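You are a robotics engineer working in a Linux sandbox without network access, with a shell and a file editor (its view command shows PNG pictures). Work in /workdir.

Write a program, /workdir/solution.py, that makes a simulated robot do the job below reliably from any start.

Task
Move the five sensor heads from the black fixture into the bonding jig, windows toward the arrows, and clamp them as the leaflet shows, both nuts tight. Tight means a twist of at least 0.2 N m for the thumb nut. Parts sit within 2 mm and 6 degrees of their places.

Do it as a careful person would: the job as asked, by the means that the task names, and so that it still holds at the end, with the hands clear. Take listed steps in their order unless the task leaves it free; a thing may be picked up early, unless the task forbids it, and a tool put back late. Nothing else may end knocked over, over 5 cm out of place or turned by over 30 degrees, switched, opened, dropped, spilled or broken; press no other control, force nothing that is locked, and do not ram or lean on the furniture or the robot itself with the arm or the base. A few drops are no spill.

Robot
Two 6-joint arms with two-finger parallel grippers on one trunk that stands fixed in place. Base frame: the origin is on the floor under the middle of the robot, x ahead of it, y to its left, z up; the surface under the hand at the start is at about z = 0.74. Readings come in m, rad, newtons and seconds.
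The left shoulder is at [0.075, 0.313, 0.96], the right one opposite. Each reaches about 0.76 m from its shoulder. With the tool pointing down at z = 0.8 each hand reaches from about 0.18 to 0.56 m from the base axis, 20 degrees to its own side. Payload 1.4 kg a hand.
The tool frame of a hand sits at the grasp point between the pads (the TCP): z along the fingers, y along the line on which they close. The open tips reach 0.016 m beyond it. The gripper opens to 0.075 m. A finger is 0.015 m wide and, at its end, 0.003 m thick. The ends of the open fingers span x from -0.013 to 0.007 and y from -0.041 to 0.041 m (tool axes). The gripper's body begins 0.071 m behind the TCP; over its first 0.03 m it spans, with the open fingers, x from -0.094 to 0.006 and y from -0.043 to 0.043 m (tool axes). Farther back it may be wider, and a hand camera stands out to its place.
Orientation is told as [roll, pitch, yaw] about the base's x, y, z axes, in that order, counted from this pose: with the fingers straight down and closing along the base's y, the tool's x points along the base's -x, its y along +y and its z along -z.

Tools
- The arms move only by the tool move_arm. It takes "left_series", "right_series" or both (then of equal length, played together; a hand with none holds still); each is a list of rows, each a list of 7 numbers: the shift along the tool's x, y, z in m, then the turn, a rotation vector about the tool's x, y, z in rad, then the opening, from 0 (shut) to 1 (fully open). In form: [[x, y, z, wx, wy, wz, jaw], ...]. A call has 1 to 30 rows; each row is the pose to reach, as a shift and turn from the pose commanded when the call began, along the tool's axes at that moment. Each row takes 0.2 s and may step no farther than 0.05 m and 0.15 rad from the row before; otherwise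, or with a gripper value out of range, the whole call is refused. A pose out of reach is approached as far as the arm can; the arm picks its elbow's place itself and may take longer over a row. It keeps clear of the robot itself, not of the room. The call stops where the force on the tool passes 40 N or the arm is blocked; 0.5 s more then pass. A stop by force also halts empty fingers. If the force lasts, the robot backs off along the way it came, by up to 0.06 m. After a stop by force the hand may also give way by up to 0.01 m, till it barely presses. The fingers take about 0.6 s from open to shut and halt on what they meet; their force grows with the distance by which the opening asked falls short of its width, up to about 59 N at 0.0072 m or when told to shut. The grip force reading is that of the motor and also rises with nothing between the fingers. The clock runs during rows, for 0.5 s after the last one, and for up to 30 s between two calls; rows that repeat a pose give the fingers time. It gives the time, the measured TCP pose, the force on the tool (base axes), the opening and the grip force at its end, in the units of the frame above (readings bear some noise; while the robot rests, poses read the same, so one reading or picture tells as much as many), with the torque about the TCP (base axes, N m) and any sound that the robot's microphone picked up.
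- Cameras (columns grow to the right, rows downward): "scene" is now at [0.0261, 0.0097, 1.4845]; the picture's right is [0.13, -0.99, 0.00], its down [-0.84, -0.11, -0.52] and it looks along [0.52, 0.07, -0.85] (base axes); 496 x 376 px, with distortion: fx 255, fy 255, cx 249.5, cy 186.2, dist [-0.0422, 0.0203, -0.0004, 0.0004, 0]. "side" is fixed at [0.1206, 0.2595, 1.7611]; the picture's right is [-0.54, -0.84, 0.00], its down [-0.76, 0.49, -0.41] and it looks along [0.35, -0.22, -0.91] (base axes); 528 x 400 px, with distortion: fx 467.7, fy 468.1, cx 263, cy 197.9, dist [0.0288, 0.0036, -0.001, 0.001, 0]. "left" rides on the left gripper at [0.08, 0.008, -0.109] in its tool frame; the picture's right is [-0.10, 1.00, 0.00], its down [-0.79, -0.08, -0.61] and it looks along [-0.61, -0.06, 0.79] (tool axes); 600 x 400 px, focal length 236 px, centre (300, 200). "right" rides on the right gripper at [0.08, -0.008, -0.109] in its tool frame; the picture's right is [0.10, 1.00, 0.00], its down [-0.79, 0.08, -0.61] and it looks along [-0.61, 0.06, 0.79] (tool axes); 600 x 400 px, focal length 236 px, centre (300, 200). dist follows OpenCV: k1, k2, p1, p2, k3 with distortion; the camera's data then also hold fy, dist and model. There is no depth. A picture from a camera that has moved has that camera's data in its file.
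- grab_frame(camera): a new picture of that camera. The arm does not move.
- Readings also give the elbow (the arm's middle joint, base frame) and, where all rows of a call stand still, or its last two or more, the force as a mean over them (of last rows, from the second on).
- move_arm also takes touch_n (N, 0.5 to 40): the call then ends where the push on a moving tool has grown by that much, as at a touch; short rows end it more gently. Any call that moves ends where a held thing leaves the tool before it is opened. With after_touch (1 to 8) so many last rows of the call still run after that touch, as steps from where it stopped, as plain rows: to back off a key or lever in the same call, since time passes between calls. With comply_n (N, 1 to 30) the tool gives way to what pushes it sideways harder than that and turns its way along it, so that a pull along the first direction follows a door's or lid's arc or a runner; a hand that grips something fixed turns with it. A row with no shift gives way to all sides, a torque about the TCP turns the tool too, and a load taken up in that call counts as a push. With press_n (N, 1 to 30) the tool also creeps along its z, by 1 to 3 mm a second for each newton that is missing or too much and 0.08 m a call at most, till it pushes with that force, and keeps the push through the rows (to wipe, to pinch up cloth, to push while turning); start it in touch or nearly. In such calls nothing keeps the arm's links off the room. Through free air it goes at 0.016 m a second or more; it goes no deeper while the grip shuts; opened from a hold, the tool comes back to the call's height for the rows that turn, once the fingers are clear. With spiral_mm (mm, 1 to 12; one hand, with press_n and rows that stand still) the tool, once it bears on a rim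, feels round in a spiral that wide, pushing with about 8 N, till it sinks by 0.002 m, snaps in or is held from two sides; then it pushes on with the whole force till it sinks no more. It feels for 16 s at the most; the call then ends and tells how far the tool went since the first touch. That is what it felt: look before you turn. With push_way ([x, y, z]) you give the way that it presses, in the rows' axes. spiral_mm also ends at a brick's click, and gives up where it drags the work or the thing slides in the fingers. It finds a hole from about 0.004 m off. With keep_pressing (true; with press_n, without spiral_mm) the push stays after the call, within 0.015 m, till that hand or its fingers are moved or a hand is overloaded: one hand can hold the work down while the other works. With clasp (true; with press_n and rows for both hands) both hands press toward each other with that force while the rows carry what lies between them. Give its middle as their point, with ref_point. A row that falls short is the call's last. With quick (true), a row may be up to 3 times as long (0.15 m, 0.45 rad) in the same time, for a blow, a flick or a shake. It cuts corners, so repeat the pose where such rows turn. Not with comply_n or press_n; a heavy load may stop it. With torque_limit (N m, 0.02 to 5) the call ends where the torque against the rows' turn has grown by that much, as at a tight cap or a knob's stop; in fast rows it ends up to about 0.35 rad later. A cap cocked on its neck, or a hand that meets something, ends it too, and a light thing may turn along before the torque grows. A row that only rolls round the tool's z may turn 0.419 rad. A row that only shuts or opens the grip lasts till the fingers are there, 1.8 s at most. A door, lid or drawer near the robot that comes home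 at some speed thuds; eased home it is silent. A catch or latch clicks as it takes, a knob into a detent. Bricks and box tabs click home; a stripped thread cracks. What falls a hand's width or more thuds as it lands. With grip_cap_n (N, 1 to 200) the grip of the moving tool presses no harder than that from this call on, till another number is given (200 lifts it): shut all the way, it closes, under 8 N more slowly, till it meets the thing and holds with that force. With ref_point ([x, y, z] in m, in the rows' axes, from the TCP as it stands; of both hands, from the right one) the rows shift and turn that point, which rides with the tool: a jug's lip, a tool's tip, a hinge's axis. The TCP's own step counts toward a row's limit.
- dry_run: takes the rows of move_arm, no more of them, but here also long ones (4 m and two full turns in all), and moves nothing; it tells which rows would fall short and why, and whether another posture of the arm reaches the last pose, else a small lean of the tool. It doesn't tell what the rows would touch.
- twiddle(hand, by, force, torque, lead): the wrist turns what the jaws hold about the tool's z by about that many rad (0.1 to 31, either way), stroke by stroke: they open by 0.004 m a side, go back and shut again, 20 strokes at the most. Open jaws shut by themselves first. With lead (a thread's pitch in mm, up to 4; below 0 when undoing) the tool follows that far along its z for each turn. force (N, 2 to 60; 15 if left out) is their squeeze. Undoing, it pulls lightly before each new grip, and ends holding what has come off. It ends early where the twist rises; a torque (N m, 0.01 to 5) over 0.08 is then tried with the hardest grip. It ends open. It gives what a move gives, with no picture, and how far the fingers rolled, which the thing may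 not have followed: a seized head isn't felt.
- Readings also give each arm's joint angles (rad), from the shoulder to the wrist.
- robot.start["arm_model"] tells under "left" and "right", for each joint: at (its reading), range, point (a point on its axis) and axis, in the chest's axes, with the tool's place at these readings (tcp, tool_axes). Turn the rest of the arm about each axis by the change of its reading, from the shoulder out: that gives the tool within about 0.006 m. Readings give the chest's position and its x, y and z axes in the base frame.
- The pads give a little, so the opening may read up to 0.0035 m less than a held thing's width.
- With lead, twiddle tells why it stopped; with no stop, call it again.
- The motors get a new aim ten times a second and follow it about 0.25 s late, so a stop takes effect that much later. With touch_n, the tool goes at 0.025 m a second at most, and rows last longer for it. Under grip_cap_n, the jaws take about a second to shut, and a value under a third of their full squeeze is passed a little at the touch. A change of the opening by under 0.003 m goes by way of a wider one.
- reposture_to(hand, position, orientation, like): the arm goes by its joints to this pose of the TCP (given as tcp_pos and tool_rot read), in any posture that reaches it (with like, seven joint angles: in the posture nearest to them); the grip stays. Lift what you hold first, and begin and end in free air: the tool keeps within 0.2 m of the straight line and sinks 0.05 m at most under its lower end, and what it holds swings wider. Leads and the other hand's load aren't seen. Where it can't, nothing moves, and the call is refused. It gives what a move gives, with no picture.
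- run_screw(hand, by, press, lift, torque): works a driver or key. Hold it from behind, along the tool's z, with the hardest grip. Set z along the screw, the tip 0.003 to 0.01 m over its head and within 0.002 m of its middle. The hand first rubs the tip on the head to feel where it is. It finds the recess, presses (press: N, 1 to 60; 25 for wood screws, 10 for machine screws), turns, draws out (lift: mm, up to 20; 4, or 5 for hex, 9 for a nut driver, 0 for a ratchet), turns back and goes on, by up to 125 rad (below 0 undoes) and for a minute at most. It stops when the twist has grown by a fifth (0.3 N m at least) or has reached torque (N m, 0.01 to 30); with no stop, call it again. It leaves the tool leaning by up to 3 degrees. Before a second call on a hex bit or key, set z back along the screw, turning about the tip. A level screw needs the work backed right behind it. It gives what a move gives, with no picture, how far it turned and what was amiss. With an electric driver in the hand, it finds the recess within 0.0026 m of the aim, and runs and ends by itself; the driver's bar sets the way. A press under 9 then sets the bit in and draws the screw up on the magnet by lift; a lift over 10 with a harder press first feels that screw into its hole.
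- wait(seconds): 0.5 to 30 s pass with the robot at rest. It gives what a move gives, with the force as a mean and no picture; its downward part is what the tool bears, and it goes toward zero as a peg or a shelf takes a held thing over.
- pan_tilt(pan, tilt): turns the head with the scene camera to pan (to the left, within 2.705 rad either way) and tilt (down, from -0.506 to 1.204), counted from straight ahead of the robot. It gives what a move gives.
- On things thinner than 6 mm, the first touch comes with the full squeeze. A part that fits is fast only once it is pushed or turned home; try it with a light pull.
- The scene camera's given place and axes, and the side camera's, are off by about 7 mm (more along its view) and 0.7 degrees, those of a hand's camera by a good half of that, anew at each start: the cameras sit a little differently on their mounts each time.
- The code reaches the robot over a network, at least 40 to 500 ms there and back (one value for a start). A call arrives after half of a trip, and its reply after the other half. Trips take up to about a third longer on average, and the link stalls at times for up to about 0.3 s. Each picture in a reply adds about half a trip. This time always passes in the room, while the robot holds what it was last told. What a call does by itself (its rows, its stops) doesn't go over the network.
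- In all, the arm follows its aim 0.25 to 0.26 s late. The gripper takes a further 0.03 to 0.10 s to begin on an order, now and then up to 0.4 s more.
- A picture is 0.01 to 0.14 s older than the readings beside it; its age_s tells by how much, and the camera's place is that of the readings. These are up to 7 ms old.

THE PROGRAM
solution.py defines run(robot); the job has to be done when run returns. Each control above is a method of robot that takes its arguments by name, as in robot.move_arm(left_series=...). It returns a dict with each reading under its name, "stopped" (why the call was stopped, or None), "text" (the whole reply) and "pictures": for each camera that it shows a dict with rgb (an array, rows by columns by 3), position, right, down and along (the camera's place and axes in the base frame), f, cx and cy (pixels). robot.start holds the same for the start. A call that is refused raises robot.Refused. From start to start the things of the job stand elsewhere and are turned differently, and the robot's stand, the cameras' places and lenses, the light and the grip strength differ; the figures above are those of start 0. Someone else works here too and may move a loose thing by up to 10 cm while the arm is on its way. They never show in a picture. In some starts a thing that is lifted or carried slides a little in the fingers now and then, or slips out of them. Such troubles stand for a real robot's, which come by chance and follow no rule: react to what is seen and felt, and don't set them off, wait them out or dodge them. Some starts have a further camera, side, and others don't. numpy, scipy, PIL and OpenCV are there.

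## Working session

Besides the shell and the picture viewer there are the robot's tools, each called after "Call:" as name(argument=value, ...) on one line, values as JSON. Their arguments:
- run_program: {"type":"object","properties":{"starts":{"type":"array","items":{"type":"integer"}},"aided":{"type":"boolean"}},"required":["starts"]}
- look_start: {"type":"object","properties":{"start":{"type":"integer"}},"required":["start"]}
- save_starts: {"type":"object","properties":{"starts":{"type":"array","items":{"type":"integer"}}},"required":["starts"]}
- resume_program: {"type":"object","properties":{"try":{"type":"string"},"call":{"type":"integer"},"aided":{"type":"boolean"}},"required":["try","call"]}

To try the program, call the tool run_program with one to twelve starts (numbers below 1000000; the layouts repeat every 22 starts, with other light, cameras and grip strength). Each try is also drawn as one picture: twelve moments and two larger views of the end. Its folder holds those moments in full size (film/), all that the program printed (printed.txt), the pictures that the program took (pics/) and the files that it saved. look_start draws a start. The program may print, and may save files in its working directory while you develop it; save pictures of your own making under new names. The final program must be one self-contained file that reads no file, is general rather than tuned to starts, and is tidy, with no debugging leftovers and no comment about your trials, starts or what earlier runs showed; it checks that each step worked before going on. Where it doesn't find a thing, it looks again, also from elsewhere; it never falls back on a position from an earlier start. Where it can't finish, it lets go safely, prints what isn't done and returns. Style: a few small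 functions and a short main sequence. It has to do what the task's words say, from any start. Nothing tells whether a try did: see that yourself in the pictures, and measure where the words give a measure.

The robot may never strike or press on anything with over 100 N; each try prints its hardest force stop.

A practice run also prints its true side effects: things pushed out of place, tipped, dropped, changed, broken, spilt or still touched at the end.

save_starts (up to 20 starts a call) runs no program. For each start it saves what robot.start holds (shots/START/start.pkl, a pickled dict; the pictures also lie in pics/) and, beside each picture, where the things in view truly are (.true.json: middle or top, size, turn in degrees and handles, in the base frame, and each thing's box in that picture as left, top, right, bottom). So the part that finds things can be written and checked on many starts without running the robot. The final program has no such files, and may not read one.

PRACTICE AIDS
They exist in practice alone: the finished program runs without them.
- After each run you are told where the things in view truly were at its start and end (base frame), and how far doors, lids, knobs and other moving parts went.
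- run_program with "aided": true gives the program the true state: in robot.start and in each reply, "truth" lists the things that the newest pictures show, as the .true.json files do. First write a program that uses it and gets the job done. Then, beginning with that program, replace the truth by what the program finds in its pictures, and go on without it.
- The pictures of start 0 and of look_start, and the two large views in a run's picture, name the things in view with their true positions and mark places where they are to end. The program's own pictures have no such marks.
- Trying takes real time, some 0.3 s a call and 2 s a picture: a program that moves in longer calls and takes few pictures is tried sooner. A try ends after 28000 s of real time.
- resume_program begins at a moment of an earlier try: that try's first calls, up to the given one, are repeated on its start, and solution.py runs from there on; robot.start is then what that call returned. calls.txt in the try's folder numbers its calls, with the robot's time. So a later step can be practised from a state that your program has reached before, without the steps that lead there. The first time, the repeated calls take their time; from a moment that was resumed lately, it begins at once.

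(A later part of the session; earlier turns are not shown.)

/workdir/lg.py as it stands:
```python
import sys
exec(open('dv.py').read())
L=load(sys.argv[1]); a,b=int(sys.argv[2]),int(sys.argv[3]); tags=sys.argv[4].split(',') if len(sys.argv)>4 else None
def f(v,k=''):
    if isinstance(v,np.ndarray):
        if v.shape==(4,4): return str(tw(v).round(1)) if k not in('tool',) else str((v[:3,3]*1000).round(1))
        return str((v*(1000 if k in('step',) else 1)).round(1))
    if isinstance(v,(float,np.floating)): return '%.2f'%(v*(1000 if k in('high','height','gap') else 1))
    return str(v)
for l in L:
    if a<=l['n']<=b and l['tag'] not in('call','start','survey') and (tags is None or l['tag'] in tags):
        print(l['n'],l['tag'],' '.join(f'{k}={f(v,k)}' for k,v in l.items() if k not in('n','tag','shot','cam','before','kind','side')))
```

```bash
cd /workdir && cat src/e_survey.py src/f_plan.py src/g_bench.py
```

```text
# ---------------------------------------------------------------- finding things on the table

CELL = 2 * MM


class Thing:
    """A part, the pose it was last seen in, whether that is rough, and the number of the seat that it sits in."""

    def __init__(self, kind, T, rough=True):
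        self.kind, self.pose, self.rough, self.seat = kind, T, rough, None

    def body(self):
        length, width, height = self.kind.size
        if self.kind.round or (self.rough and self.kind.upright is not BAR):
            radius = (length if self.kind.round else np.hypot(length, width)) / 2 + self.rough * 2 * MM
            return apply(self.pose, [(x, y, z) for x, y in circle(radius, n=12) for z in (0, height)])
        return apply(self.pose, block(length + self.rough * 6 * MM, width + self.rough * 6 * MM, 0, height))


class TopView:
    """A picture laid flat on the table, and how much warmer, greener and lighter than the table each place is."""

    def __init__(self, picture):
        self.picture = picture
        x, y = np.meshgrid(np.arange(-.32, .36, CELL), np.arange(-.72, .66, CELL), indexing="ij")
        self.places = np.dstack([x, y, 0 * x])
        px, self.shown = picture.project(self.places)
        for planes in picture.screens:
            self.shown[self.shown] = ~hidden(planes, picture.camera[:3, 3], self.places[self.shown], 6 * MM)
        shade = np.log(picture.colours(px) + 12)
        middle = shade[self.shown & (np.abs(x) < .2) & (np.abs(y) < .45)]
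        shade = shade - np.median(middle[middle @ BLUER >= np.percentile(middle @ BLUER, 40)], 0)
        self.warm, self.green, self.light = (cv2.blur(shade @ tint, (2, 2)) for tint in (-BLUER, GREENER, BRIGHTER))
        self.grey = (self.warm > .15) & (self.warm < .55) & (np.abs(self.green) < .07) & (self.light > -.55)

    def patches(self, mask, height, closing=1, opening=3):
        """The pose, length, width and cells of each patch of a mask, taken to lie at some height."""
        mask = (mask & self.shown).astype(np.uint8)
        for operation, size in (cv2.MORPH_CLOSE, closing), (cv2.MORPH_OPEN, opening):
            mask = cv2.morphologyEx(mask, operation, np.ones((size, size)))
        count, labels = cv2.connectedComponents(mask)
        for cells in (labels == k for k in range(1, count)):
            (x, y), sides, angle = cv2.minAreaRect(self.raised(self.places[cells], height)[:, :2].astype(np.float32))
            yield flat(x, y, height, (angle + 90 * (sides[0] < sides[1])) * DEG), max(sides), min(sides), cells

    def raised(self, places, height):
        eye = self.picture.camera[:3, 3]
        return eye + (places - eye) * (height - eye[2]) / (places[..., 2:] - eye[2])

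    def oblongs(self, mask, height, length, width):
        """The poses of the patches that have about this size, the likeliest first."""
        found = [(abs(np.log(a / length)) + abs(np.log(b / width)), T) for T, a, b, _ in self.patches(mask, height, 5, 5)]
        return [T for miss, T in sorted(found, key=lambda item: item[0]) if miss < .6]


def find_jig(picture):
    """The jig's pose: a grey plate of the right size whose edges fit, with its blue arrows toward -x."""
    view = TopView(picture)
    for T in view.oblongs(view.grey, 0, .27, .096):
        ways = [T @ pose(turn=turn * EZ) for turn in (np.pi / 2, -np.pi / 2)]
        arrows = np.array([[(x, y, 0) for x in (-28, -25, -22)] for y in POCKETS]) * MM
        T = max(ways, key=lambda T: (np.log(picture.colours(picture.project(apply(T, arrows))[0]) + 12) @ BLUER).max(1).sum())
        doubt = spread(np.array([10, 10, 3]), np.array([.3, .3, 3]))
        jig, matched = max((picture.fit(JIG_EDGES, T @ flat(x, 0, 0), doubt, (5, 5, 3, 2, 1.5)) for x in (-.005, 0, .005)),
                           key=lambda fit: fit[1].sum())
        if matched.mean() > .5:
            return jig
    return None


def find_leaflet(view):
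    """The body of the leaflet's stand, from the near edge of its big white face."""
    for _, length, width, cells in view.patches(view.grey & (view.light > -.25) & (view.places[..., 0] > .05), TABLE, 5, 9):
        if .3 < length < .8 and np.abs(view.places[cells][:, 1]).min() < .3:
            outline = view.raised(view.places[cells], TABLE)[:, :2]
            ring = outline[ConvexHull(outline).vertices]
            a, b = max(zip(ring, np.roll(ring, -1, 0)), key=lambda side: side[0][1] - side[1][1])
            T = flat(*(a + b) / 2, TABLE, np.arctan2(b[0] - a[0], a[1] - b[1]))
            across = apply(inv(T), np.c_[outline, 0 * outline[:, 0]])
            ends = across[across[:, 0] < .015, 1]
            return [apply(T, [(x, y, z) for x, z in ((0, 0), (.19, 0), (.09, .27)) for y in (ends.min(), ends.max())])]
    return []


class Scenery:
    """The fixture, the tray and the leaflet: what the hands must clear and what parts may lie on."""

    def __init__(self, view):
        self.leaflet = find_leaflet(view)
        self.blocks, self.trays = list(JIG_BLOCKS), []
        for T in view.oblongs((view.light < -.7) & (view.green < .25), 14 * MM, .21, .085)[:1]:
            guesses = [flat(*T[:2, 3], 0, heading(T) + np.pi / 2) @ flat(x, y, 0) for x in (-.005, .005) for y in (-.01, 0, .01)]
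            doubt = spread(np.array([10, 10, .3]), np.array([.3, .3, 3]))
            T = max((view.picture.fit(FIXTURE_EDGES, T, doubt, (5, 3, 2, 1.5)) for T in guesses), key=lambda fit: fit[1].sum())[0]
            self.fixture = T
            self.blocks += [apply(T, corners) for corners in FIXTURE_BLOCKS]
        self.rims = []
        for T in view.oblongs((view.warm > .25) & (view.green < -.055), TABLE + 6 * MM, .25, .14)[:1]:
            self.tray = T
            self.blocks.append(apply(T, block(250, 140, -6, -2) * MM))
            self.rims += [apply(T, (block(250, 6, -6, 2) + (0, y, 0)) * MM) for y in (-69, 69)]
            self.rims += [apply(T, (block(6, 140, -6, 2) + (x, 0, 0)) * MM) for x in (-124, 124)]

    def level(self, x, y, more=()):
        """The height of what a part at this place lies on, of the scenery and some more bodies."""
        tops = [(np.array([x, y, body[:, 2].max() - MM]), solid(body)) for body in (*self.blocks, *more)]
        return max([TABLE, *(point[2] + MM for point, planes in tops if outside(planes, point) < 0)])

    def rest(self, view, kind, T):
        """The pose of a part that a patch at T shows, on whatever lies under it."""
        for level in sorted({TABLE, *(body[:, 2].max() for body in self.blocks)}, reverse=True):
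            x, y, _ = view.raised(T[:3, 3], level + .6 * kind.size[2])
            if self.level(x, y) > level - .1 * MM:
                return flat(x, y, level, heading(T))

    def parts(self, view):
        """The parts that a top view shows."""
        found = []
        for T, length, width, cells in view.patches(view.warm > .7, 0):
            brass = np.median(view.green[cells] / view.warm[cells] - .15 * (view.warm[cells] - 1)) > .095
            found += [(NUT if brass else PAD, T)] * (.01 < length < .08)
        found += [(BAR, T) for T, length, _, _ in view.patches(view.green > .28, 0, 5) if length > .12]
        colourful = cv2.dilate(((view.warm > .7) | (view.green > .28)).astype(np.uint8), np.ones((9, 9))) > 0
        found += [(HEAD, T) for T, length, width, cells in view.patches(view.grey & ~colourful, 0)
                  if length < .034 and width > .009 and view.light[cells].std() > .06]
        eye = view.picture.camera[:3, 3]
        return [Thing(kind, self.rest(view, kind, T)) for kind, T in found
                if not any(hidden(solid(body), eye, T[None, :3, 3], 3 * MM)[0] for body in self.leaflet)]
# ---------------------------------------------------------------- choosing grips

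PINCH = np.array([3, 0, 13]) * MM


def dots(corners, step):
    """Points along all lines between some corners."""
    return np.vstack([np.linspace(a, b, 2 + int(norm(b - a) / step)) for a, b in itertools.combinations(corners, 2)])


FINGER_DOTS = np.vstack([dots(ends, step * MM) for k, step in ((0, 3), (4, 3), (8, 6))
                         for ring in np.linspace(FINGER[k:k + 4], FINGER[k + 4:k + 8], 8) for ends in (ring[::2], ring[1::2])])
PALM_DOTS, CAMERA_DOTS = dots(PALM, .03), dots(CAMERA, .015)


class Grip:
    """A way to hold a part: the tool's pose in the part's frame as it shuts, and once the part has settled
    between the fingers; the width held, how far the higher finger reaches down the part's side, how awkward
    the grip is, and whether it is fit to seat the part, or to tip a fallen one."""

    def __init__(self, kind, yaw, lean, roll, along, higher):
        across = abs(np.sin(yaw)) > .5
        self.kind, self.yaw, self.lean, self.roll, self.along = kind, yaw, lean, roll, along
        self.width, self.rolled, slope = kind.size[0 if across else 1], abs(roll) > 10 * DEG, abs(np.sin(roll))
        self.height = kind.grip_height + higher - 4.5 * MM * slope * (kind is not HEAD)
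        self.overlap = kind.size[2] - self.height - self.width * slope + self.rolled * MM
        self.cost = ((lean / DEG - 18) ** 2 / 200 + (roll / DEG) ** 2 / 60 + across +
                     6 * abs(along) / kind.size[0] + (max(0, abs(along) - .05) / .012) ** 2 + abs(higher) / MM)
        self.carry = .09 + abs(along)
        if kind is kind.upright:
            self.fine = (not (higher or self.rolled) and lean < (26 if kind is NUT else 36) * DEG and
                         (-.06 < along < -.03 if kind is BAR else along >= 0))
        else:
            self.fine = kind.upright is BAR or across == bool(kind.axis[0])
        self.take, self.keep = downward(yaw, lean, roll), downward(yaw, lean)
        for T in self.take, self.keep:
            T[:3, 3] = along * flat(0, 0, 0, yaw)[:3, 0] - apply(T, PINCH)
            T[2, 3] += self.height - apply(T, np.vstack(fingers(self.width)))[:, 2].min()

    def opening(self, arm, T):
        """An opening with which the fingers pass the part as the shoulder's arc brings them down to T."""
        ray = T[:3, 3] - arm.root[:3, 3]
        slant = abs(ray[2] * (ray[:2] @ T[:2, 1]) / (ray[:2] @ ray[:2]))
        return self.width + 9 * MM + 2 * slant * (self.kind.size[2] - self.height)


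class Hook(Grip):
    """The fingertips, nearly shut, just behind the bar, with the hand leant across it."""

    def __init__(self, kind, lean, along):
        behind = kind.size[1] / 2 + 2 * MM + (kind.size[2] - kind.grip_height) * np.tan(lean)
        super().__init__(kind, np.pi / 2, lean, 0, behind, 0)
        self.width, self.take, self.cost = 0, pose(along * EX) @ self.take, 3 * lean + abs(along) / .05


@functools.cache
def grips(kind):
    """All ways to hold a sort of part, the handiest first."""
    yaws = (0,) if kind.upright is BAR else range(0, 360 // len(kind.turns), 90)
    alongs = range(-72, 73, 18) if kind.upright is BAR else {PAD: (0, -5, -9), NUT: (2,)}.get(kind, (0,))
    rolls = (0, -8, 8, -12, 12, -16, 16, -20, 20)
    highers = {HEAD: (0, -2.4), PAD: (0, 3), BAR: (0,), NUT: (0, 3)}.get(kind, (0, 4.5))
    ways = [Grip(kind, yaw * DEG, lean * DEG, roll * DEG, along * MM, higher * MM)
            for yaw, lean, roll, along, higher in itertools.product(yaws, range(5, 56, 5), rolls, alongs, highers)]
    return sorted((grip for grip in ways if grip.overlap > 1.9 * MM), key=lambda grip: grip.cost)


def clearance(arm, grip, T, tool, solids):
    """How near a hand comes to the table or to some bodies as it holds a part at T; none if they hide the part."""
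    body = apply(T @ tool, np.vstack([PALM_DOTS, apply(arm.mount, CAMERA_DOTS)]))
    finger = FINGER_DOTS + (0, grip.opening(arm, T @ tool) / 2, 0)
    points = np.vstack([body, apply(T @ tool, finger), apply(T @ tool, finger * (1, -1, 1))])
    points[:, 2] = points[:, 2].clip(T[2, 3] + 2 * MM)
    eye, middle = (T @ tool @ arm.mount)[:3, 3], apply(T, [.7 * grip.kind.size * EZ])
    if any(hidden(planes, eye, middle, 0)[0] for planes in solids):
        return 0
    return min(body[:, 2].min() - TABLE, *(outside(planes, points).min() for planes in solids))


def easiest(arm, grip, poses, tool, solids, limit):
    """Of some poses of a part, that in which a hand holds it most easily, with the cost, if that is under limit.
    A stretched arm counts against a pose, for its elbow is unsteady, and so do the arm's latest mishaps."""
    best, reachable = (limit, None), []
    for T in poses:
        room, (x, y) = arm.room(T @ tool), T[:2, 3] - arm.root[:2, 3]
        turned = wrapped(heading(T) + grip.yaw - np.arctan2(y, x))
        cost = 2 * max(0, 1 - room.min() / .3) ** 2 + 24 * max(0, .52 - room[2]) ** 2 + turned ** 2 / 8 + arm.mishaps / 4
        reachable += [(cost, T)] * int(room.min() > .07)
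    for cost, T in sorted(reachable, key=lambda item: item[0]):
        if cost < best[0]:
            clear = clearance(arm, grip, T, tool, solids)
            cost += 2 * max(0, 1 - clear / (2 * MM)) if clear > .5 * MM else np.inf
            best = min(best, (cost, T), key=lambda item: item[0])
    return best


class Move:
    """The cheapest way to take a part from where it lies to one of some poses in one go."""

    def __init__(self, arms, kind, source, targets, solids, fine=False, limit=30.0):
        self.cost, self.arm = limit, None
        sources = kind.alike(source)
        targets = [T for target in targets for T in kind.alike(target) if abs(T[2, :3] @ kind.axis) < .01]
        for grip, arm in itertools.product(grips(kind), arms):
            if grip.cost < self.cost and (grip.fine or not fine):
                take, source = easiest(arm, grip, sources, grip.take, solids, self.cost - grip.cost)
                if source is not None:
                    keep, target = easiest(arm, grip, targets, grip.keep, solids, self.cost - grip.cost - take)
                    if target is not None:
                        self.cost, self.arm, self.grip = grip.cost + take + keep, arm, grip
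                        self.source, self.target = source, target


def free_spots(bench, thing):
    """Poses on the table before the jig in which a part lies well clear of all else, the handiest first."""
    solids, outline = bench.solids(thing), dots(thing.kind.corners, .01)
    yaws = (70, 90, 110) if thing.kind.upright is BAR else range(0, 360 // len(thing.kind.turns), 45)
    middle = np.mean([arm.root[:2, 3] for arm in bench.arms], 0) + (.32, 0)
    places = sorted(itertools.product(np.arange(-.1, -.23, -.03), np.arange(-.24, .25, .04)), key=lambda xy: norm(xy - middle))
    for x, y in places:
        poses = [flat(x, y, TABLE, yaw * DEG) for yaw in yaws]
        yield from (T for T in poses if min(outside(planes, apply(T, outline)).min() for planes in solids) > .022)


def plan(bench, thing, seat):
    """A part's next move: to its seat, or to a free spot from which that is much easier.
    A fallen part is tipped over instead."""
    kind, solids, spots = thing.kind, bench.solids(thing), list(itertools.islice(free_spots(bench, thing), 16))
    goals = [seat] if kind is kind.upright else [T @ kind.tipped for spot in spots for T in kind.alike(spot)]
    best = Move(bench.arms, kind, thing.pose, goals, solids, True)
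    total = best.cost - 1.5 if kind is kind.upright or not best.arm else 0
    for spot in spots:
        if total < 1.5:
            break
        then = Move(bench.arms, kind, spot, goals, solids, True, total)
        first = Move(bench.arms, kind, thing.pose, [spot], solids, limit=2 * (total - then.cost))
        if then.arm and first.arm:
            best, total = first, then.cost + first.cost / 2
    if not best.arm:
        raise Trouble(f"no hand can take the {kind.name} where it lies")
    return best
# ---------------------------------------------------------------- the bench

class Bench:
    """The two arms and all that is known about the table."""

    def __init__(self, robot):
        self.robot, self.on_jig, self.loose, self.missed = robot, [], [], []
        self.arms = left, right = Arm(robot, "left"), Arm(robot, "right")
        left.other, right.other = right, left
        self.park()
        for pan, tilt in (0, 1.0), (0, .85), (.3, 1.0), (-.3, 1.0):
            robot.pan_tilt(pan=pan, tilt=tilt)
            shot = robot.grab_frame(camera="scene")["pictures"]["scene"]
            jig = find_jig(Picture(shot, inv(flat(.5, 0, .74 - TABLE)) @ camera_pose(shot)))
            if jig is not None:
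                break
        else:
            raise Trouble("the jig is not to be seen")
        world = inv(flat(.5, 0, .74 - TABLE) @ jig)
        self.camera = world @ camera_pose(shot)
        self.scenery = Scenery(TopView(Picture(shot, self.camera)))
        for arm in self.arms:
            arm.root = flat(*(world @ flat(0, 0, .74 - TABLE))[:2, 3], TABLE - .74, heading(world)) @ arm.base
            calibrate(arm)
            arm.park()

    @property
    def seated(self):
        return {thing.seat: thing for thing in self.on_jig if thing.seat is not None}

    def park(self):
        for arm in self.arms:
            arm.park()

    def nearest(self, thing):
        return min(self.arms, key=lambda arm: norm(arm.root[:2, 3] - thing.pose[:2, 3]))

    def survey(self):
        """Finds the loose parts with the scene camera."""
        self.park()
        view = TopView(Picture(self.robot.grab_frame(camera="scene")["pictures"]["scene"], self.camera))
        self.loose = [thing for thing in self.scenery.parts(view) if not self.in_jig(thing)]
        note('survey', loose=[(t.kind.name, t.pose) for t in self.loose])

    def in_jig(self, thing):
        eye = self.camera[:3, 3]
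        middle = apply(thing.pose, thing.kind.size * EZ * .6)
        return any(hidden(solid(other.body()), eye, middle[None], 2 * MM)[0] for other in self.on_jig)

    def solids(self, but):
        scenery = self.scenery
        things = [thing.body() for thing in self.on_jig + self.loose if thing is not but]
        return [solid(body) for body in scenery.blocks + scenery.rims + scenery.leaflet + things]

    def look(self, arm, *at):
        """A picture by a hand's camera, of some things; where it shows the jig, that tells where the tool is."""
        arm.fix, shot = np.eye(4), arm.grab()
        others = [thing.body() for thing in self.on_jig + self.loose if thing not in (*at, arm.held)]
        fixture = self.scenery.blocks[len(JIG_BLOCKS):][:1]
        held = [apply(arm.tool @ arm.hold, arm.held.kind.corners)] if arm.held else []
        jig, matched = arm.picture(shot, others + held + fixture).fit(JIG_EDGES, np.eye(4), spread(1.5, .5), about=arm.tool)
        arm.fixed = matched.mean() > .6 and matched.sum() > 60
        if arm.fixed:
            tool = inv(jig) @ arm.tool
            if matched.sum() > 200:
                arm.learn(tool)
            arm.fix = tool @ inv(arm.tool)
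        note('look', side=arm.side, tool=arm.tool, cam=arm.tool @ arm.mount, gap=arm.gap, fixed=arm.fixed, share=matched.mean(), count=matched.sum())
        return arm.picture(shot, others)
```

```bash
cd /workdir && cat src/h_handle.py
```

```text
# ---------------------------------------------------------------- looking closely

LEANING = 8.5 * DEG


def settled(T):
    """A part's pose, set upright unless it clearly leans."""
    return T if tilt(T) > LEANING else flat(*T[:3, 3], heading(T))


def level_under(T):
    """The height of what a part rests on; one that leans stands on an edge."""
    return T[2, 3] - 7 * MM * np.sin(tilt(T))


def locate(arm, picture, thing, span, turns=(0,), doubt=None):
    """Finds a part in a hand's picture, near where it lay and at that level; tells how well it fits, if it is there.
    Where it fits poorly, the part may have come to lean, or to lie flat again."""
    kind, level = thing.kind, level_under(thing.pose)
    doubt = np.array(doubt or (span / 4 / MM, span / 4 / MM, .1 if arm.fixed else .6))
    loose = 2 if tilt(thing.pose) > LEANING else .05
    guesses = [settled(thing.pose) @ pose(turn=turn * EZ) for turn in turns]
    T, share = picture.find(kind, guesses, span, spread(doubt, np.array([loose, loose, 10])))
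    if share < kind.likeness + .22 and kind.upright is not BAR:
        middle = pose(kind.size * EZ / 2)
        guesses = [flat(*T[:2, 3], 0, heading(T)) @ middle @ pose(turn=(x, y, 0)) @ inv(middle)
                   for x, y in [(0, 0), *circle(13 * DEG, n=7)]]
        guesses = [pose((level - level_under(X)) * EZ) @ X for X in guesses]
        other, better = picture.find(kind, guesses, .005, spread(doubt + (1, 1, 0), np.array([5, 5, 10])))
        note('leaning', kind=kind.name, flat=share, better=better, tilt=tilt(other) / DEG)
        if better > max(share, kind.likeness) + .15 and max(tilt(other), tilt(T)) > LEANING:
            T, share = other, better
    note('locate', kind=kind.name, T=T, before=thing.pose, share=share, cam=picture.camera)
    if share > kind.likeness:
        lift = pose((level - level_under(T)) * EZ)
        thing.pose, thing.rough, arm.fix = settled(lift @ T), False, lift @ arm.fix
    return share * (share > kind.likeness)


def reversed_in(picture, kind, T):
    """Whether top and underside of a part at T look swapped. A head's top is mottled, and so are the
    undersides of a pad, which is hollow, and of a nut, which has a collar."""
    facing = np.sign((apply(inv(T), picture.camera[:3, 3]) - kind.size * EZ / 2) @ kind.top)
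    mottled = picture.mottling(kind, T, facing * kind.top) > (.15 if kind.upright is NUT else .11)
    return kind.upright is not BAR and mottled != ((facing > 0) == (kind.upright is HEAD))


def recognise(picture, thing, share):
    """Where a part does not look upright, tells whether it has fallen onto another face. Among the grey
    corners of the jig and the fixture, a fallen head cannot be told."""
    best, level = max(.55, share * (not reversed_in(picture, thing.kind, thing.pose))), level_under(thing.pose)
    if best > .65 or thing.kind is HEAD and level > -MM:
        return
    turns = (BAR if thing.kind is BAR else PAD).headings
    guesses = [flat(*thing.pose[:2, 3], level, heading(thing.pose) + turn) for turn in turns]
    for kind in FALLEN[thing.kind]:
        T, share = picture.find(kind, guesses, .016, spread(np.array([4, 4, .6]), np.array([.05, .05, 10])))
        swap = reversed_in(picture, kind, T)
        note('lie', share=share, T=T, swap=swap, best=best, top=kind.top)
        if share > best and not (swap and kind.top[2]):
            best, thing.kind, thing.rough = share, kind, False
            thing.pose = flat(*T[:2, 3], level, heading(T) + swap * np.pi)


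def face(bench, arm, thing):
    """Looks at the top or underside of a part that lies on its side or end, to tell which of them that is."""
    (x, y, _), (u, v, _) = (thing.pose - arm.root)[:3, 3], thing.pose[:3, :3] @ thing.kind.top
    turn = wrapped(np.arctan2(v, u) - np.arctan2(y, x), np.pi)
    arm.travel(viewpoint(arm, thing.pose[:3, 3], np.clip(turn, -.8, .8), .4, .15, .2))
    picture, seen = bench.look(arm, thing), Thing(thing.kind, thing.pose)
    if locate(arm, picture, seen, .012) and reversed_in(picture, seen.kind, seen.pose):
        thing.pose = thing.pose @ pose(turn=np.pi * EZ)


def inspect(bench, thing):
    """Takes a close look at a part and its neighbours."""
    arm, place = bench.nearest(thing), thing.pose[:3, 3].copy()
    arm.other.park()
    arm.travel(viewpoint(arm, place, 0, *((.35, .15) if thing.kind is NUT else (.1, .19)), .2), jaw=OPEN)
    near = [thing, *(other for other in bench.loose if other is not thing and norm(other.pose[:3, 3] - place) < .045)]
    picture = bench.look(arm, *near)
    shares = [locate(arm, picture, other, .016, other.kind.headings) for other in near]
    recognise(picture, thing, shares[0])
    if thing.rough:
        raise Trouble(f"the {thing.kind.name} is not where it was")
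    shift = pose((place - thing.pose[:3, 3]) * (not arm.fixed))
    for other in near:
        other.pose = other.pose if other.rough else shift @ other.pose
    if thing.kind.upright is not BAR and not thing.kind.top[2]:
        face(bench, arm, thing)


def examine(bench, arm, thing):
    """Finds a part on the jig from two sides, which tells its height and its tilt too; tells whether it is there."""
    kind, mark, pictures, A, b = thing.kind, thing.kind.size * EZ * .9, [], [], []
    arm.other.park()
    for turn, lean in (-.6, .1), (.6, .4), (0, .3), (-.8, .5):
        arm.travel(viewpoint(arm, thing.pose[:3, 3], turn, lean, .15, .2), jaw=OPEN)
        picture = bench.look(arm, thing)
        if arm.fixed and (locate(arm, picture, thing, .004) or locate(arm, picture, thing, .014, kind.headings)):
            pictures.append(picture)
            ray = apply(thing.pose, mark) - picture.camera[:3, 3]
            A.append(np.cross(ray / norm(ray), np.eye(3)))
            b.append(A[-1] @ picture.camera[:3, 3])
        if len(pictures) == 2:
            T = pose(np.linalg.lstsq(np.vstack(A), np.concatenate(b))[0] - apply(thing.pose, mark)) @ thing.pose
            T, matched = picture.fit(kind.edges, T, spread(2, 5), (3, 2, 1.5, 1.5), pose(mark), others=pictures[:1])
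            note('joint', T=T, share=matched.mean())
            if matched.mean() > kind.likeness:
                thing.pose = T
                return True
            del pictures[0], A[0], b[0]
    return False


def in_hand(arm, picture):
    """Where the held part is, and the line of sight to it. A picture hardly tells its distance, so that is kept."""
    kind, T, eye = arm.held.kind, arm.tool @ arm.hold, picture.camera[:3, 3]
    sight = apply(T, kind.size * EZ / 2) - eye
    ray = sight / norm(sight)
    if kind is BAR:
        seen, share = picture.find(kind, [T], .008, spread(np.array([3, 1, 2]), np.array([.5, 3, 1])))
    else:
        side = np.cross(arm.tool[:3, 1], ray) / norm(np.cross(arm.tool[:3, 1], ray))
        about = inv(T) @ pose(eye + sight, Rotation.from_matrix(np.c_[side, np.cross(ray, side), ray]).as_rotvec())
        seen, share = picture.find(kind, [T], .008, spread(np.array([2, 1, .02]), np.array([.5, 1.2, .5])), about)
    note('inhand', kind=kind.name, T=seen, before=T, share=share, cam=picture.camera, moved=tw(inv(T) @ seen))
    if share < .5:
        raise Trouble(f"the {kind.name} is not to be seen between the fingers")
    return seen, ray


# ---------------------------------------------------------------- picking and placing

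RISE = 10 * MM


def line_up(arm, aim, tolerance, rise):
    """Nudges a hand, about rise above the pose that aim tells after each look, until its shoulder alone
    can lower it to there."""
    for leeway in 1, 1.2, 1.5, 1.8, 2.1, 2.5, 3, 4, 6:
        goal, about = aim()
        if arm.tool[2, 3] - goal[2, 3] < rise - 6 * MM:
            arm.lift(goal[2, 3] + rise - arm.tool[2, 3])
        step, off = arm.correction(goal, tolerance, about)
        note('line', off=off, step=step, height=arm.tool[2, 3] - goal[2, 3])
        if off < leeway:
            return goal
        arm.nudge(step)
    raise Trouble(f"the {arm.side} hand does not come to its aim")


def above(arm, T, height):
    """The pose from which the shoulder alone lowers the tool by height to T."""
    return arm.fix @ arm.model(arm.swing(arm.joints(T), T[2, 3] + height))[0]


def come_beside(bench, arm, thing, grip):
    """Brings the open fingers down on both sides of a part."""
    def sight():
        found = locate(arm, bench.look(arm, thing), thing, .012, doubt=(1.5, 1.5, .2) if arm.fixed else None)
        if kind.round:
            thing.pose = thing.pose @ pose(turn=heading(inv(thing.pose) @ arm.tool @ inv(grip.take)) * EZ)
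        return found

    def aim():
        if not sight():
            raise Trouble(f"the {kind.name} is not where it was")
        return thing.pose @ grip.take, pose(PINCH)

    def height():
        if not sight() and grip.lean < 45 * DEG:
            raise Trouble(f"the {kind.name} is not between the fingers")
        note('depth', high=(arm.tool - thing.pose @ grip.take)[2, 3], miss=tw(inv(arm.tool) @ thing.pose @ grip.take))
        return (arm.tool - thing.pose @ grip.take)[2, 3]

    kind, rise = thing.kind, thing.kind.size[2] - grip.height + 8 * MM
    lowest = -1.4 * MM if kind is HEAD or kind is not NUT and thing in bench.on_jig else -5 * MM
    arm.grip = grip
    arm.other.park()
    arm.travel(above(arm, thing.pose @ grip.take, rise), jaw=grip.opening(arm, thing.pose @ grip.take))
    for _ in range(5):
        arm.sink_to(line_up(arm, aim, spread(np.array([1.2, 1, 1.2]), np.array([3, 4, 2.5])), rise)[2, 3])
        high = height()
        for k in range(3):
            if high < lowest:
                arm.sink(high, arm.command if k else None)
                high = height()
        if lowest < high < 1.9 * MM:
            return
        arm.lift(rise - high)
    raise Trouble(f"the fingers do not come down beside the {kind.name}")


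def pick(bench, thing, move):
    """Takes a part up and learns how it sits in the hand. A rolled hand follows its lower finger down as it shuts."""
    arm, grip, kind, thing.pose = move.arm, move.grip, thing.kind, move.source
    arm.mishaps += 1
    bench.missed.append(thing.pose)
    come_beside(bench, arm, thing, grip)
    if grip.rolled:
        arm.set_gap(grip.width + 4 * MM)
        arm.bear(MM)
    arm.set_gap(grip.width - kind.squeeze)
    note('shut', gap=arm.gap, force=arm.robot.last[arm.side + '_finger_force'])
    if not -2.5 * MM < arm.gap - grip.width < 1 * MM:
        raise Trouble(f"the fingers did not shut on the {kind.name}")
    miss = twist(inv(arm.tool @ pose(PINCH)) @ thing.pose @ grip.take @ pose(PINCH))
    arm.held, bench.on_jig = thing, [other for other in bench.on_jig if other is not thing]
    arm.hold = pose(PINCH) @ pose(miss[:3] * (1, 0, 1), miss[4] * EY) @ pose(-PINCH) @ inv(grip.keep)
    arm.mishaps = arm.other.mishaps = 0
    bench.missed.pop()
    note('held', miss=miss / spread(1, 1), fixed=arm.fixed)
    arm.lift(.014)


def draw_near(bench, bar):
    """Draws a bar that lies too far off to be gripped a little toward the robot."""
    def clear(arm, hook, T):
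        return min(.008, *(clearance(arm, hook, T @ pose(-way * EY), hook.take, solids) for way in (0, .015, .03, .045)))

    hooks = [Hook(bar.kind, lean * DEG, along * MM) for lean in range(20, 51, 3) for along in range(-100, 101, 20)]
    solids, ways = bench.solids(bar), itertools.product(bench.arms, hooks, bar.kind.alike(bar.pose))
    ways = [(arm, hook, T) for arm, hook, T in ways if arm.room(T @ hook.take).min() > .1 and clear(arm, hook, T) > 3 * MM]
    if ways:
        arm, hook, bar.pose = min(ways, key=lambda way: way[1].cost - clear(*way) / MM)
        note('rake', arm=arm.side, lean=hook.lean / DEG, at=hook.take)
        come_beside(bench, arm, bar, hook)
        start = pose(-.012 * EZ) @ arm.tool
        arm.follow(arm.line(start, pose(-.04 * bar.pose[:3, 1]) @ start, 2 * MM))
        arm.slide(pose(.008 * bar.pose[:3, 1]) @ arm.tool, 3 * MM)
        arm.lift(.016)


def release(arm, gently=False):
    """Lets the held part go; gently, the squeeze is eased off first, so that the part does not spring away.
    From a fallen part the fingers draw back along their length, so that it can tip."""
    kind, arm.held = arm.held.kind, None
    easing = np.arange(arm.jaw, arm.gap + 3 * MM, 3.2 * MM)[1:] if gently else []
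    for gap in *easing, arm.grip.opening(arm, arm.tool):
        arm.set_gap(gap)
    if kind is not kind.upright:
        arm.slide(arm.tool @ pose(-.02 * EZ), 5 * MM)
    arm.lift(.016)


def hover(arm, T, height=None):
    """Carries the held part to a little above T."""
    arm.travel(above(arm, T @ inv(arm.hold), RISE + 3 * MM), height or arm.grip.carry)


def put_down(arm, T):
    """Sets the held part down on the table."""
    arm.hold = inv(arm.grip.keep)
    hover(arm, T)
    arm.bear((arm.tool - T @ inv(arm.hold))[2, 3])
    arm.held.pose, arm.held.rough = arm.tool @ arm.hold, True
    release(arm)


def lower(bench, arm, T, tolerance, beyond):
    """Lines the held part up with T and lowers it to there, and lightly on; tells where it has come to rest."""
    def aim():
        seen = in_hand(arm, bench.look(arm))[0]
        return T @ inv(seen) @ arm.tool, inv(arm.tool) @ seen

    if norm((arm.tool @ arm.hold - T)[:2, 3]) > .02:
        hover(arm, T, .05)
    goal = line_up(arm, aim, tolerance, RISE)
    arm.bear(arm.tool[2, 3] - goal[2, 3] + beyond)
    return in_hand(arm, bench.look(arm))


def gauging_spot(bench, arm, entry):
    """Where the held part can be rested on the jig beside its seat. A pad goes on the plate, lest it tip its head."""
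    spots = [pose((x, 0, -entry[2, 3])) @ entry for x in (-.036, .036) if arm.held.kind is PAD]
    spot = easiest(arm, arm.grip, spots, arm.grip.keep, bench.solids(arm.held), np.inf)[1]
    return pose(4.5 * MM * EY) @ entry if spot is None else spot


def gauge(bench, arm, spot):
    """Rests the held part on a spot whose known height tells the part's distance from the camera."""
    for _ in range(3):
        T, ray = lower(bench, arm, spot, spread(np.array([1.5, 1.5 if spot[2, 3] < MM else 1, 1]), 3), 0)
        high = (T[2, 3] + apply(T, arm.held.kind.corners)[:, 2].min()) / 2 - spot[2, 3]
        note('gauge', high=high, miss=tw(inv(spot) @ T))
        if high > 5 * MM:
            break
        arm.hold = inv(arm.tool) @ pose(-ray * high / ray[2]) @ T
        arm.lift(RISE)
        if abs(high) < 2 * MM:
            return
    raise Trouble(f"the {arm.held.kind.name} does not come to rest on the jig")


def insert(bench, arm, seat):
    """Sets the held part into its seat, trying a little to each side where it lands on the rim."""
    kind, odd = arm.held.kind, 0
    entry, turn = pose(kind.entry * EZ) @ seat, {BAR: (2, 1, .25), NUT: (1.5, 1.5, 20)}.get(kind, (3, 3, 1))
    offsets = [(0, 0), (-.7, 0), (.7, 0), (0, .7), (0, -.7), (-1.3, 0), (1.3, 0)]
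    spot = entry if kind is BAR else gauging_spot(bench, arm, entry)
    hover(arm, spot)
    for k in range(12):
        if k % 6 == 0 and kind is not BAR:
            gauge(bench, arm, spot)
        aim = pose(np.r_[offsets[0], 0] * MM) @ entry
        T = lower(bench, arm, aim, spread(np.array([.4, .4, 1]), np.array(turn)), min(kind.entry, 3 * MM))[0]
        if kind is BAR and apply(T, kind.corners[::2])[:, 2].max() < entry[2, 3] - 3 * MM:
            arm.slide(pose(-3 * MM * EZ) @ seat @ inv(T) @ arm.tool, 3 * MM)
            T = in_hand(arm, bench.look(arm))[0]
        high = T[2, 3] - seat[2, 3]
        note('contact', high=high, miss=tw(inv(seat) @ T), aim=offsets[0])
        if -3 * MM < high < min(kind.entry * .5, 3 * MM) and norm(T[:2, 3] - seat[:2, 3]) < 2.5 * MM:
            arm.held.pose = flat(*seat[:3, 3], heading(seat))
            bench.on_jig.append(arm.held)
            return release(arm, gently=kind is PAD)
        if norm(T[:2, 3] - aim[:2, 3]) < .6 * MM:
            offsets.append(offsets.pop(0))
        arm.lift(kind.entry + RISE - high)
        odd += kind is PAD and not -3 * MM < high < kind.entry + 1.3 * MM
        if odd > 1:
            break
    raise Trouble(f"the {kind.name} does not go into its seat")


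def let_go(bench, arm):
    """Frees a hand after a step has failed. What it still holds goes to a free spot; what it has lost over
    the jig is taken to lie below."""
    thing = arm.held
    if thing and abs(arm.gap - arm.grip.width) < 3 * MM:
        spots = [T for spot in itertools.islice(free_spots(bench, thing), 24) for T in thing.kind.alike(spot)]
        spot = easiest(arm, arm.grip, spots, arm.grip.keep, bench.solids(thing), np.inf)[1]
        if spot is None:
            raise Trouble(f"there is no room for the {thing.kind.name}")
        put_down(arm, spot)
    elif thing:
        T, arm.held = arm.tool @ arm.hold, None
        level = bench.scenery.level(*T[:2, 3], [other.body() for other in bench.on_jig])
        thing.pose = flat(*T[:2, 3], min(level, T[2, 3]), heading(T))
        if outside(solid(JIG_BLOCKS[0]), T[:3, 3] * (1, 1, 0)) < MM:
            bench.on_jig.append(thing)
    if arm.grip and arm.tool[2, 3] < .07 and (arm.astray or arm.jaw < arm.grip.width):
        arm.set_gap(arm.grip.opening(arm, arm.tool))
    if arm.astray:
        arm.park()


# ---------------------------------------------------------------- turning the nuts

BAR_TOP = 31.5 * MM
SLIPPING, TIGHT, JAMMED = .38, .52, .8


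def stroke(arm, nut):
    """A grip for turning a nut, and the headings of the longest clockwise stroke that the arm has room for."""
    x, y = nut.pose[:2, 3] - arm.root[:2, 3]
    for half, lean in itertools.product(np.arange(1.5, .2, -.25), (20, 25, 30, 35)):
        grip, yaws = Grip(NUT, 0, lean * DEG, 0, 2 * MM, 0), np.arctan2(y, x) + np.arange(half, -half - .01, -.125)
        if all((arm.room(flat(*nut.pose[:3, 3], yaw) @ grip.keep) > (.15, .15, .2, .15, .15, .15)).all() for yaw in yaws):
            return grip, yaws
    raise Trouble("the thumb nut is out of reach")


def follow_nut(bench, arm, nut, stud):
    """Finds how far down its stud a nut has come."""
    picture = bench.look(arm, nut)
    if not locate(arm, picture, nut, .006):
        raise Trouble("the thumb nut is not to be seen on its stud")
    ray = apply(nut.pose, .012 * EZ) - picture.camera[:3, 3]
    nut.pose = flat(*stud, nut.pose[2, 3] + ray[2] * (stud - nut.pose[:2, 3]) @ ray[:2] / (ray[:2] @ ray[:2]))


def turn_nut(arm, path, down):
    """Grips a nut and takes the tool along a path, in short parts once the nut is down on the bar.
    Tells whether the twist rose enough, or rose until the fingers slipped."""
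    arm.set_gap(0)
    peak, rows = 0, 2 if down else 12
    for k in range(1, len(path), rows):
        arm.follow([arm.joints(T) for T in path[k:k + rows]])
        note('twist', torque=arm.torque, gap=arm.gap, lag=(arm.command - arm.q) * 1000)
        if arm.torque > (TIGHT if down else JAMMED) or down and peak > max(arm.torque, SLIPPING):
            return True
        peak = max(peak, arm.torque)
    return False


def turn_down(bench, nut, tight):
    """Turns a nut down its stud, stroke by stroke, until it nearly meets the bar or until it is tight on it."""
    arm, stud = bench.nearest(nut), np.array([0, np.sign(nut.pose[1, 3]) * STUDS[1] * MM])
    if not examine(bench, arm, nut):
        raise Trouble("the thumb nut is not to be seen on its stud")
    grip, yaws = stroke(arm, nut)
    nut.pose, lead = flat(*stud, nut.pose[2, 3], yaws[0]), np.zeros(3)
    come_beside(bench, arm, nut, grip)
    follow_nut(bench, arm, nut, stud)
    for _ in range(int(70 / np.ptp(yaws))):
        path = [flat(*nut.pose[:3, 3] - 1.5 * MM * EZ, yaw) @ grip.keep for yaw in yaws]
        done = not tight and nut.pose[2, 3] < BAR_TOP + .9 * MM or turn_nut(arm, path, nut.pose[2, 3] < BAR_TOP + 1.7 * MM)
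        arm.set_gap(grip.width + 11 * MM)
        if done:
            break
        arm.follow([arm.joints(pose(lead + 1.5 * MM * EZ) @ T) for T in path[-2::-1]])
        follow_nut(bench, arm, nut, stud)
        miss = (flat(*nut.pose[:3, 3], yaws[0]) @ grip.keep - arm.tool)[:3, 3]
        lead = np.clip(lead + .7 * miss, -6 * MM, 6 * MM)
        note('stroke', z=nut.pose[2, 3] * 1000, miss=miss * 1000, fixed=arm.fixed)
    arm.lift(.018)
    if not (done and examine(bench, arm, nut) and nut.pose[2, 3] < BAR_TOP + 1.6 * MM):
        raise Trouble("the thumb nut does not come down on the bar")
    note('tight', T=nut.pose, done=done, tight=tight)
```

```bash
cd /workdir && cat src/i_main.py harness.py; cat tmp/probe_stock.py tmp/probe_right.py tmp/ed.py
```

```text
# ---------------------------------------------------------------- the job

SEATS = [*((HEAD, flat(0, y * MM, 3.85 * MM)) for y in POCKETS), *((PAD, flat(0, y * MM, 9.8 * MM)) for y in POCKETS),
         (BAR, flat(0, 0, 20.8 * MM, np.pi / 2)), *((NUT, flat(0, y * MM, 38 * MM)) for y in STUDS)]
BAR_SEAT, NUT_SEATS = 10, (11, 12)


def fetch(bench, thing):
    """Moves a part from behind the jig to its front, if it is the bar or if the loaded jig would be in the way."""
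    inspect(bench, thing)
    spots, solids = list(itertools.islice(free_spots(bench, thing), 8)), bench.solids(thing)
    loaded = solid((block(26, 240, 0, 46) if thing.kind is NUT else block(26, 170, 0, 21)) * MM)
    now, later = (Move(bench.arms, thing.kind, thing.pose, spots, solids + more) for more in ([], [loaded]))
    note('early', what=thing.kind.name, at=thing.pose, now=now.cost, later=later.cost)
    if now.arm and (thing.kind.upright is BAR or later.cost > min(now.cost + .5, 4)):
        note('plan', move=now, thing=thing)
        pick(bench, thing, now)
        put_down(now.arm, now.target)
    elif thing.kind.upright is BAR and thing.pose[0, 3] > .11:
        draw_near(bench, thing)
        raise Trouble("the clamp bar lay out of reach")


def take_stock(bench):
    """Looks over the jig and the table, and fetches what is hard to reach, the bar first."""
    review(bench)
    bench.survey()
    behind = [thing for thing in bench.loose if thing.kind is not HEAD and thing.pose[0, 3] > .055]
    if not all([attempt(bench, fetch, thing) for thing in sorted(behind, key=lambda thing: thing.kind is not BAR)]):
        raise Trouble("not all parts are within easy reach")


def choose(bench, kind, seat):
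    """The handiest part of a kind that can be taken, and its next move; one that is astray on the jig comes first,
    one that the hand has missed twice comes last."""
    bench.survey()
    strays = [thing for thing in bench.on_jig if thing.kind is kind and thing.seat is None]
    alike = [thing for thing in bench.loose if thing.kind is kind or {thing.kind, kind} == {PAD, NUT}]
    alike.sort(key=lambda thing: (thing.kind is not kind, sum(norm((T - thing.pose)[:2, 3]) < .015 for T in bench.missed) // 2,
                                  norm(thing.pose[:2, 3] - seat[:2, 3] + (.1, 0))))
    trouble = Trouble(f"no {kind.name} is to be seen")
    for thing in strays + alike:
        try:
            if thing not in strays:
                thing.kind = kind
                inspect(bench, thing)
            return thing, plan(bench, thing, seat)
        except Trouble as why:
            note('skip', why=str(why))
            trouble = why
    raise trouble


def sits(thing, seat):
    """Whether a part sits right in a seat. The bar's tilt is told only along its length."""
    kind, T = thing.kind, thing.pose
    miss, turn = (T - seat)[:3, 3], wrapped(heading(T) - heading(seat), 2 * np.pi / len(kind.turns))
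    misses = norm(miss[:2]) / MM, miss[2] / MM, abs(turn) / DEG, (abs(T[2, 0]) if kind is BAR else tilt(T)) / DEG
    if misses[0] < 15: note('seated', what=kind.name, miss=miss * 1000, turn=turn / DEG, tilt=misses[3])
    return np.less(misses, {BAR: (4, 1.5, 2, 2), NUT: (4, 3, 180, 8)}.get(kind, (1.7, .9, 4.5, 4))).all()


def check(bench, thing):
    """Looks which seat a part on the jig sits right in, if any. A stray that is not to be seen is forgotten."""
    astray, thing.seat = thing.seat is None, None
    if examine(bench, bench.nearest(thing), thing):
        thing.seat = next((k for k, (kind, seat) in enumerate(SEATS) if kind is thing.kind and sits(thing, seat)), None)
        thing.pose = settled(thing.pose)
    elif astray:
        bench.on_jig.remove(thing)
    note('trouble' if thing.seat is None else 'fine', why=f'STRAY {thing.kind.name} {tw(thing.pose).round(1)} {thing in bench.on_jig}')


def review(bench):
    """Checks the strays, and the heads and pads that nothing lies on."""
    for thing in list(bench.on_jig):
        over = apply(thing.pose, (thing.kind.size[2] + 3 * MM) * EZ)
        bare = all(outside(solid(other.body()), over) > 2 * MM for other in bench.on_jig)
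        if thing.seat is None or thing.seat < BAR_SEAT and bare:
            check(bench, thing)


def load(bench, k):
    """Brings a part to its seat, by way of a free spot if need be, and sees that it sits there."""
    kind, seat = SEATS[k]
    thing, move = choose(bench, kind, seat)
    note('plan', move=move, thing=thing)
    pick(bench, thing, move)
    if move.target[2, 3] < 0:
        return put_down(move.arm, move.target)
    head = (bench.seated[k - 5].pose - seat)[:2, 3] if kind is PAD else np.zeros(2)
    insert(bench, move.arm, flat(*.7 * head, 0) @ move.target)
    thing.seat = k
    check(bench, thing)
    if thing.seat != k:
        raise Trouble(f"the {kind.name} does not sit right")


def attempt(bench, step, *args):
    """Frees the hands, twice since a stop of one unsettles the other, and takes a step; tells whether it worked."""
    try:
        for arm in bench.arms * 2:
            let_go(bench, arm)
        step(bench, *args)
        note('mark', bench=bench)
        return True
    except (Trouble, bench.robot.Refused) as trouble:
        note('trouble', why=str(trouble)[:90])
        return False


def persist(bench, step, *args):
    return any(attempt(bench, step, *args) for _ in range(5))


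def fill(bench, count):
    """Loads parts until the first count seats are taken; after a mishap it takes stock anew."""
    failures = np.zeros(count)
    while empty := [k for k in range(count) if k not in bench.seated]:
        failures[empty[0]] += 1
        if failures.max() > 9:
            raise Trouble(f"no {SEATS[empty[0]][0].name} comes to its seat")
        if not attempt(bench, load, empty[0]):
            attempt(bench, take_stock)


def clamp(bench):
    """Runs one nut down to the bar, so that the bar stays level; then tightens the other, and the first."""
    first, second = (bench.seated[k] for k in NUT_SEATS)
    for nut, tight in (first, False), (second, True), (first, True):
        if not persist(bench, turn_down, nut, tight):
            raise Trouble("a thumb nut is not tight")


def run(robot):
    bench = None
    try:
        bench = Bench(robot)
        persist(bench, take_stock)
        fill(bench, BAR_SEAT)
        persist(bench, review)
        fill(bench, len(SEATS))
        clamp(bench)
        print("Done: five sensor heads are clamped in the jig, and both nuts are tight.")
    except (Trouble, robot.Refused) as trouble:
        missing = [kind.name for k, (kind, _) in enumerate(SEATS) if not bench or k not in bench.seated]
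        counts = "".join(f"{missing.count(name)} x {name} not in place; " for name in dict.fromkeys(missing))
        print(f"Not done ({trouble}): {counts}the nuts are not both tight.")
    if bench:
        persist(bench, Bench.park)
# ======== development harness
import pickle, time as _time, traceback
np.set_printoptions(precision=2, suppress=True, linewidth=200)
LOG=[]
RESUME=globals().get('RESUME')
def note(tag,**k):
    if tag=='mark': return mark(k['bench'])
    if tag=='trouble': print('T',Spy.n,k['why'][:70])
    if tag=='plan':
        m,t=k['move'],k['thing']; g=m.grip
        k=dict(what=t.kind.name,at=t.pose,arm=m.arm.side,grip='y%.0f l%.0f r%.0f a%.0f'%(g.yaw/DEG,g.lean/DEG,g.roll/DEG,g.along*1000),to=m.target,cost=m.cost)
    LOG.append(dict(tag=tag,n=Spy.n,**k))
def tw(T): return twist(T)/spread(1,1)
class _P(pickle.Pickler):
    def persistent_id(s,o):
        if isinstance(o,Kind): return 'kind:'+o.name
        if isinstance(o,Spy): return 'robot:'
        if isinstance(o,type) and globals().get(o.__name__) is o and o.__name__ not in ('Rotation','ConvexHull'): return 'class:'+o.__name__
def mark(*state):
    with open(f'state_{Spy.n}.pkl','wb') as f: _P(f).dump(state)
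def restore(robot):
    class U(pickle.Unpickler):
        def persistent_load(s,p):
            a,b=p.split(':')
            return robot if a=='robot' else globals()[b] if a=='class' else {k.name:k for k in (HEAD,PAD,BAR,NUT)}[b]
    Spy.n=RESUME[1]
    return U(open(f'/workdir/runs/{RESUME[0]}/state_{RESUME[1]}.pkl','rb')).load()
if RESUME:
    def _init(s,robot): s.__dict__.update(restore(robot)[0].__dict__)
    Bench.__init__=_init
    pass
class Spy:
    n=0
    def __init__(s,r): s.r=r; s.start=r.start; s.Refused=r.Refused; s.last=r.start; s.truth=r.start.get('truth'); LOG.append(dict(tag='start',n=0,r=r.start))
    def __getattr__(s,name):
        def f(**k):
            r=getattr(s.r,name)(**k); Spy.n+=1
            if 'time' in r: s.last=r
            if r.get('truth'): s.truth=r['truth']
            keep={a:b for a,b in r.items()}
            if r.get('pictures'): keep['pictures']={c:{**p,'rgb':cv2.imencode('.png',p['rgb'])[1]} for c,p in r['pictures'].items()}
            LOG.append(dict(tag='call',n=Spy.n,name=name,args=k,r=keep))
            return r
        return f
_run=run
def run(robot):
    try: _run(Spy(robot))
    except Exception: print(traceback.format_exc()[-700:])
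    finally: pickle.dump(LOG,open('log.pkl','wb'))
def run(robot):
    bench = Bench(robot)
    for _ in range(3):
        bench.survey(); print(Spy.n, [(np.round(t['centre'], 3).tolist(), t['yaw'], t['tilt']) for t in bench.robot.truth if 'bar' in t['name']])
        if attempt(bench, fetch, next(t for t in bench.loose if t.kind is BAR)): break
def odd(bench): return [(t['name'][-4:], np.round(t['centre'], 3).tolist(), t['tilt']) for t in bench.robot.truth if t.get('tilt')]
def right_one(bench, thing):
    inspect(bench, thing)
    if thing.kind is not thing.kind.upright:
        m = plan(bench, thing, None); note('plan', move=m, thing=thing)
        print(Spy.n, thing.kind.name, thing.kind.top, 'cost %.1f' % m.cost, 'tip %.0f' % (tilt(m.target) / DEG), 'lean %.0f' % (m.grip.lean / DEG))
        FOUND.append(1); pick(bench, thing, m); put_down(m.arm, m.target)
FOUND = []
def right_all(bench, kinds):
    for _ in range(5):
        bench.survey(); print(Spy.n, 'odd', odd(bench)); FOUND.clear()
        for thing in [t for t in bench.loose if t.kind in kinds and t.pose[2, 3] < .01 and t.pose[0, 3] < .2 and abs(t.pose[1, 3]) < .2]:
            attempt(bench, right_one, thing)
        if not FOUND: break
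def run(robot):
    pics = {s: robot.grab_frame(camera=s)['pictures'][s] for s in ('left', 'right')}
    robot.start = {**robot.wait(seconds=.5), 'pictures': pics}
    bench = Bench(robot)
    persist(bench, take_stock)
    right_all(bench, (PAD, BAR))
def sub(f,a,b,n=1):
    p='/workdir/src/'+f+'.py'; s=open(p).read()
    assert s.count(a)>=1 and (n==0 or s.count(a)==n),(f,a,s.count(a))
    open(p,'w').write(s.replace(a,b))
def redef(f,head,new):
    """replace the def/class that starts with head (with its indentation) by new"""
    p='/workdir/src/'+f+'.py'; L=open(p).read().split('\n')
    i=[k for k,l in enumerate(L) if l.startswith(head)]; assert len(i)==1,(f,head,i); i=i[0]
    ind=len(head)-len(head.lstrip()); j=i+1
    while j<len(L) and (not L[j].strip() or len(L[j])-len(L[j].lstrip())>ind): j+=1
    while not L[j-1].strip(): j-=1
    open(p,'w').write('\n'.join(L[:i]+(new.strip('\n').split('\n') if new.strip() else [])+L[j:]))
```

```bash
cd /workdir && ls runs/047_start111 | grep state | sort -t_ -k2 -n | tail -12; ls runs/047_start115 | grep state | sort -t_ -k2 -n | tail -12; python3 lg.py 047_start111 880 1000 plan,trouble,skip 2>&1 | tail -20;  python3 lg.py 047_start115 520 660 plan,trouble,skip 2>&1 | tail -20
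```

```text
state_877.pkl
state_922.pkl
state_946.pkl
state_1099.pkl
state_1262.pkl
state_1312.pkl
state_1505.pkl
state_1616.pkl
state_1810.pkl
state_1984.pkl
state_2171.pkl
state_2173.pkl
state_533.pkl
state_568.pkl
state_601.pkl
state_706.pkl
state_720.pkl
state_862.pkl
state_1062.pkl
state_1117.pkl
state_1158.pkl
state_1237.pkl
state_1269.pkl
state_1271.pkl
883 plan what=clamp bar at=[-190.6   43.1  -12.     0.     0.   109.8] arm=left grip=y0 l35 r0 a-36 to=[  0.    0.   20.8  -0.   -0.  -90. ] cost=3.33
928 plan what=thumb nut at=[-167.2 -114.3  -12.    -0.    -0.  -178.6] arm=right grip=y0 l20 r0 a2 to=[   0. -108.   38.    0.    0.   15.] cost=0.51
938 trouble why=the right arm stopped: stopped in row 11 (right hand): the held thing left the tool; the c
952 plan what=thumb nut at=[-109.3 -124.3  -12.     0.     0.   179.3] arm=right grip=y0 l20 r0 a2 to=[   0. -108.   38.    0.    0.   15.] cost=0.51
539 plan what=clamp bar at=[-189.1  -37.5  -12.     0.     0.   108.7] arm=left grip=y0 l20 r0 a-36 to=[  0.    0.   20.8  -0.   -0.  -90. ] cost=1.09
574 plan what=thumb nut at=[  63.7 -262.9   -8.     0.     0.   179. ] arm=right grip=y0 l20 r0 a2 to=[   0. -108.   38.    0.    0.   30.] cost=0.51
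582 trouble why=the right arm stopped: stopped in row 14 (right hand): the held thing left the tool; the c
595 trouble why=STRAY thumb nut [  0.7 -98.2  32.1   0.    0.   29.8] False
607 plan what=thumb nut at=[-125.9    2.2  -12.    -0.    -0.  -176.4] arm=right grip=y0 l20 r0 a2 to=[   0. -108.   38.    0.    0.   30.] cost=0.54
```

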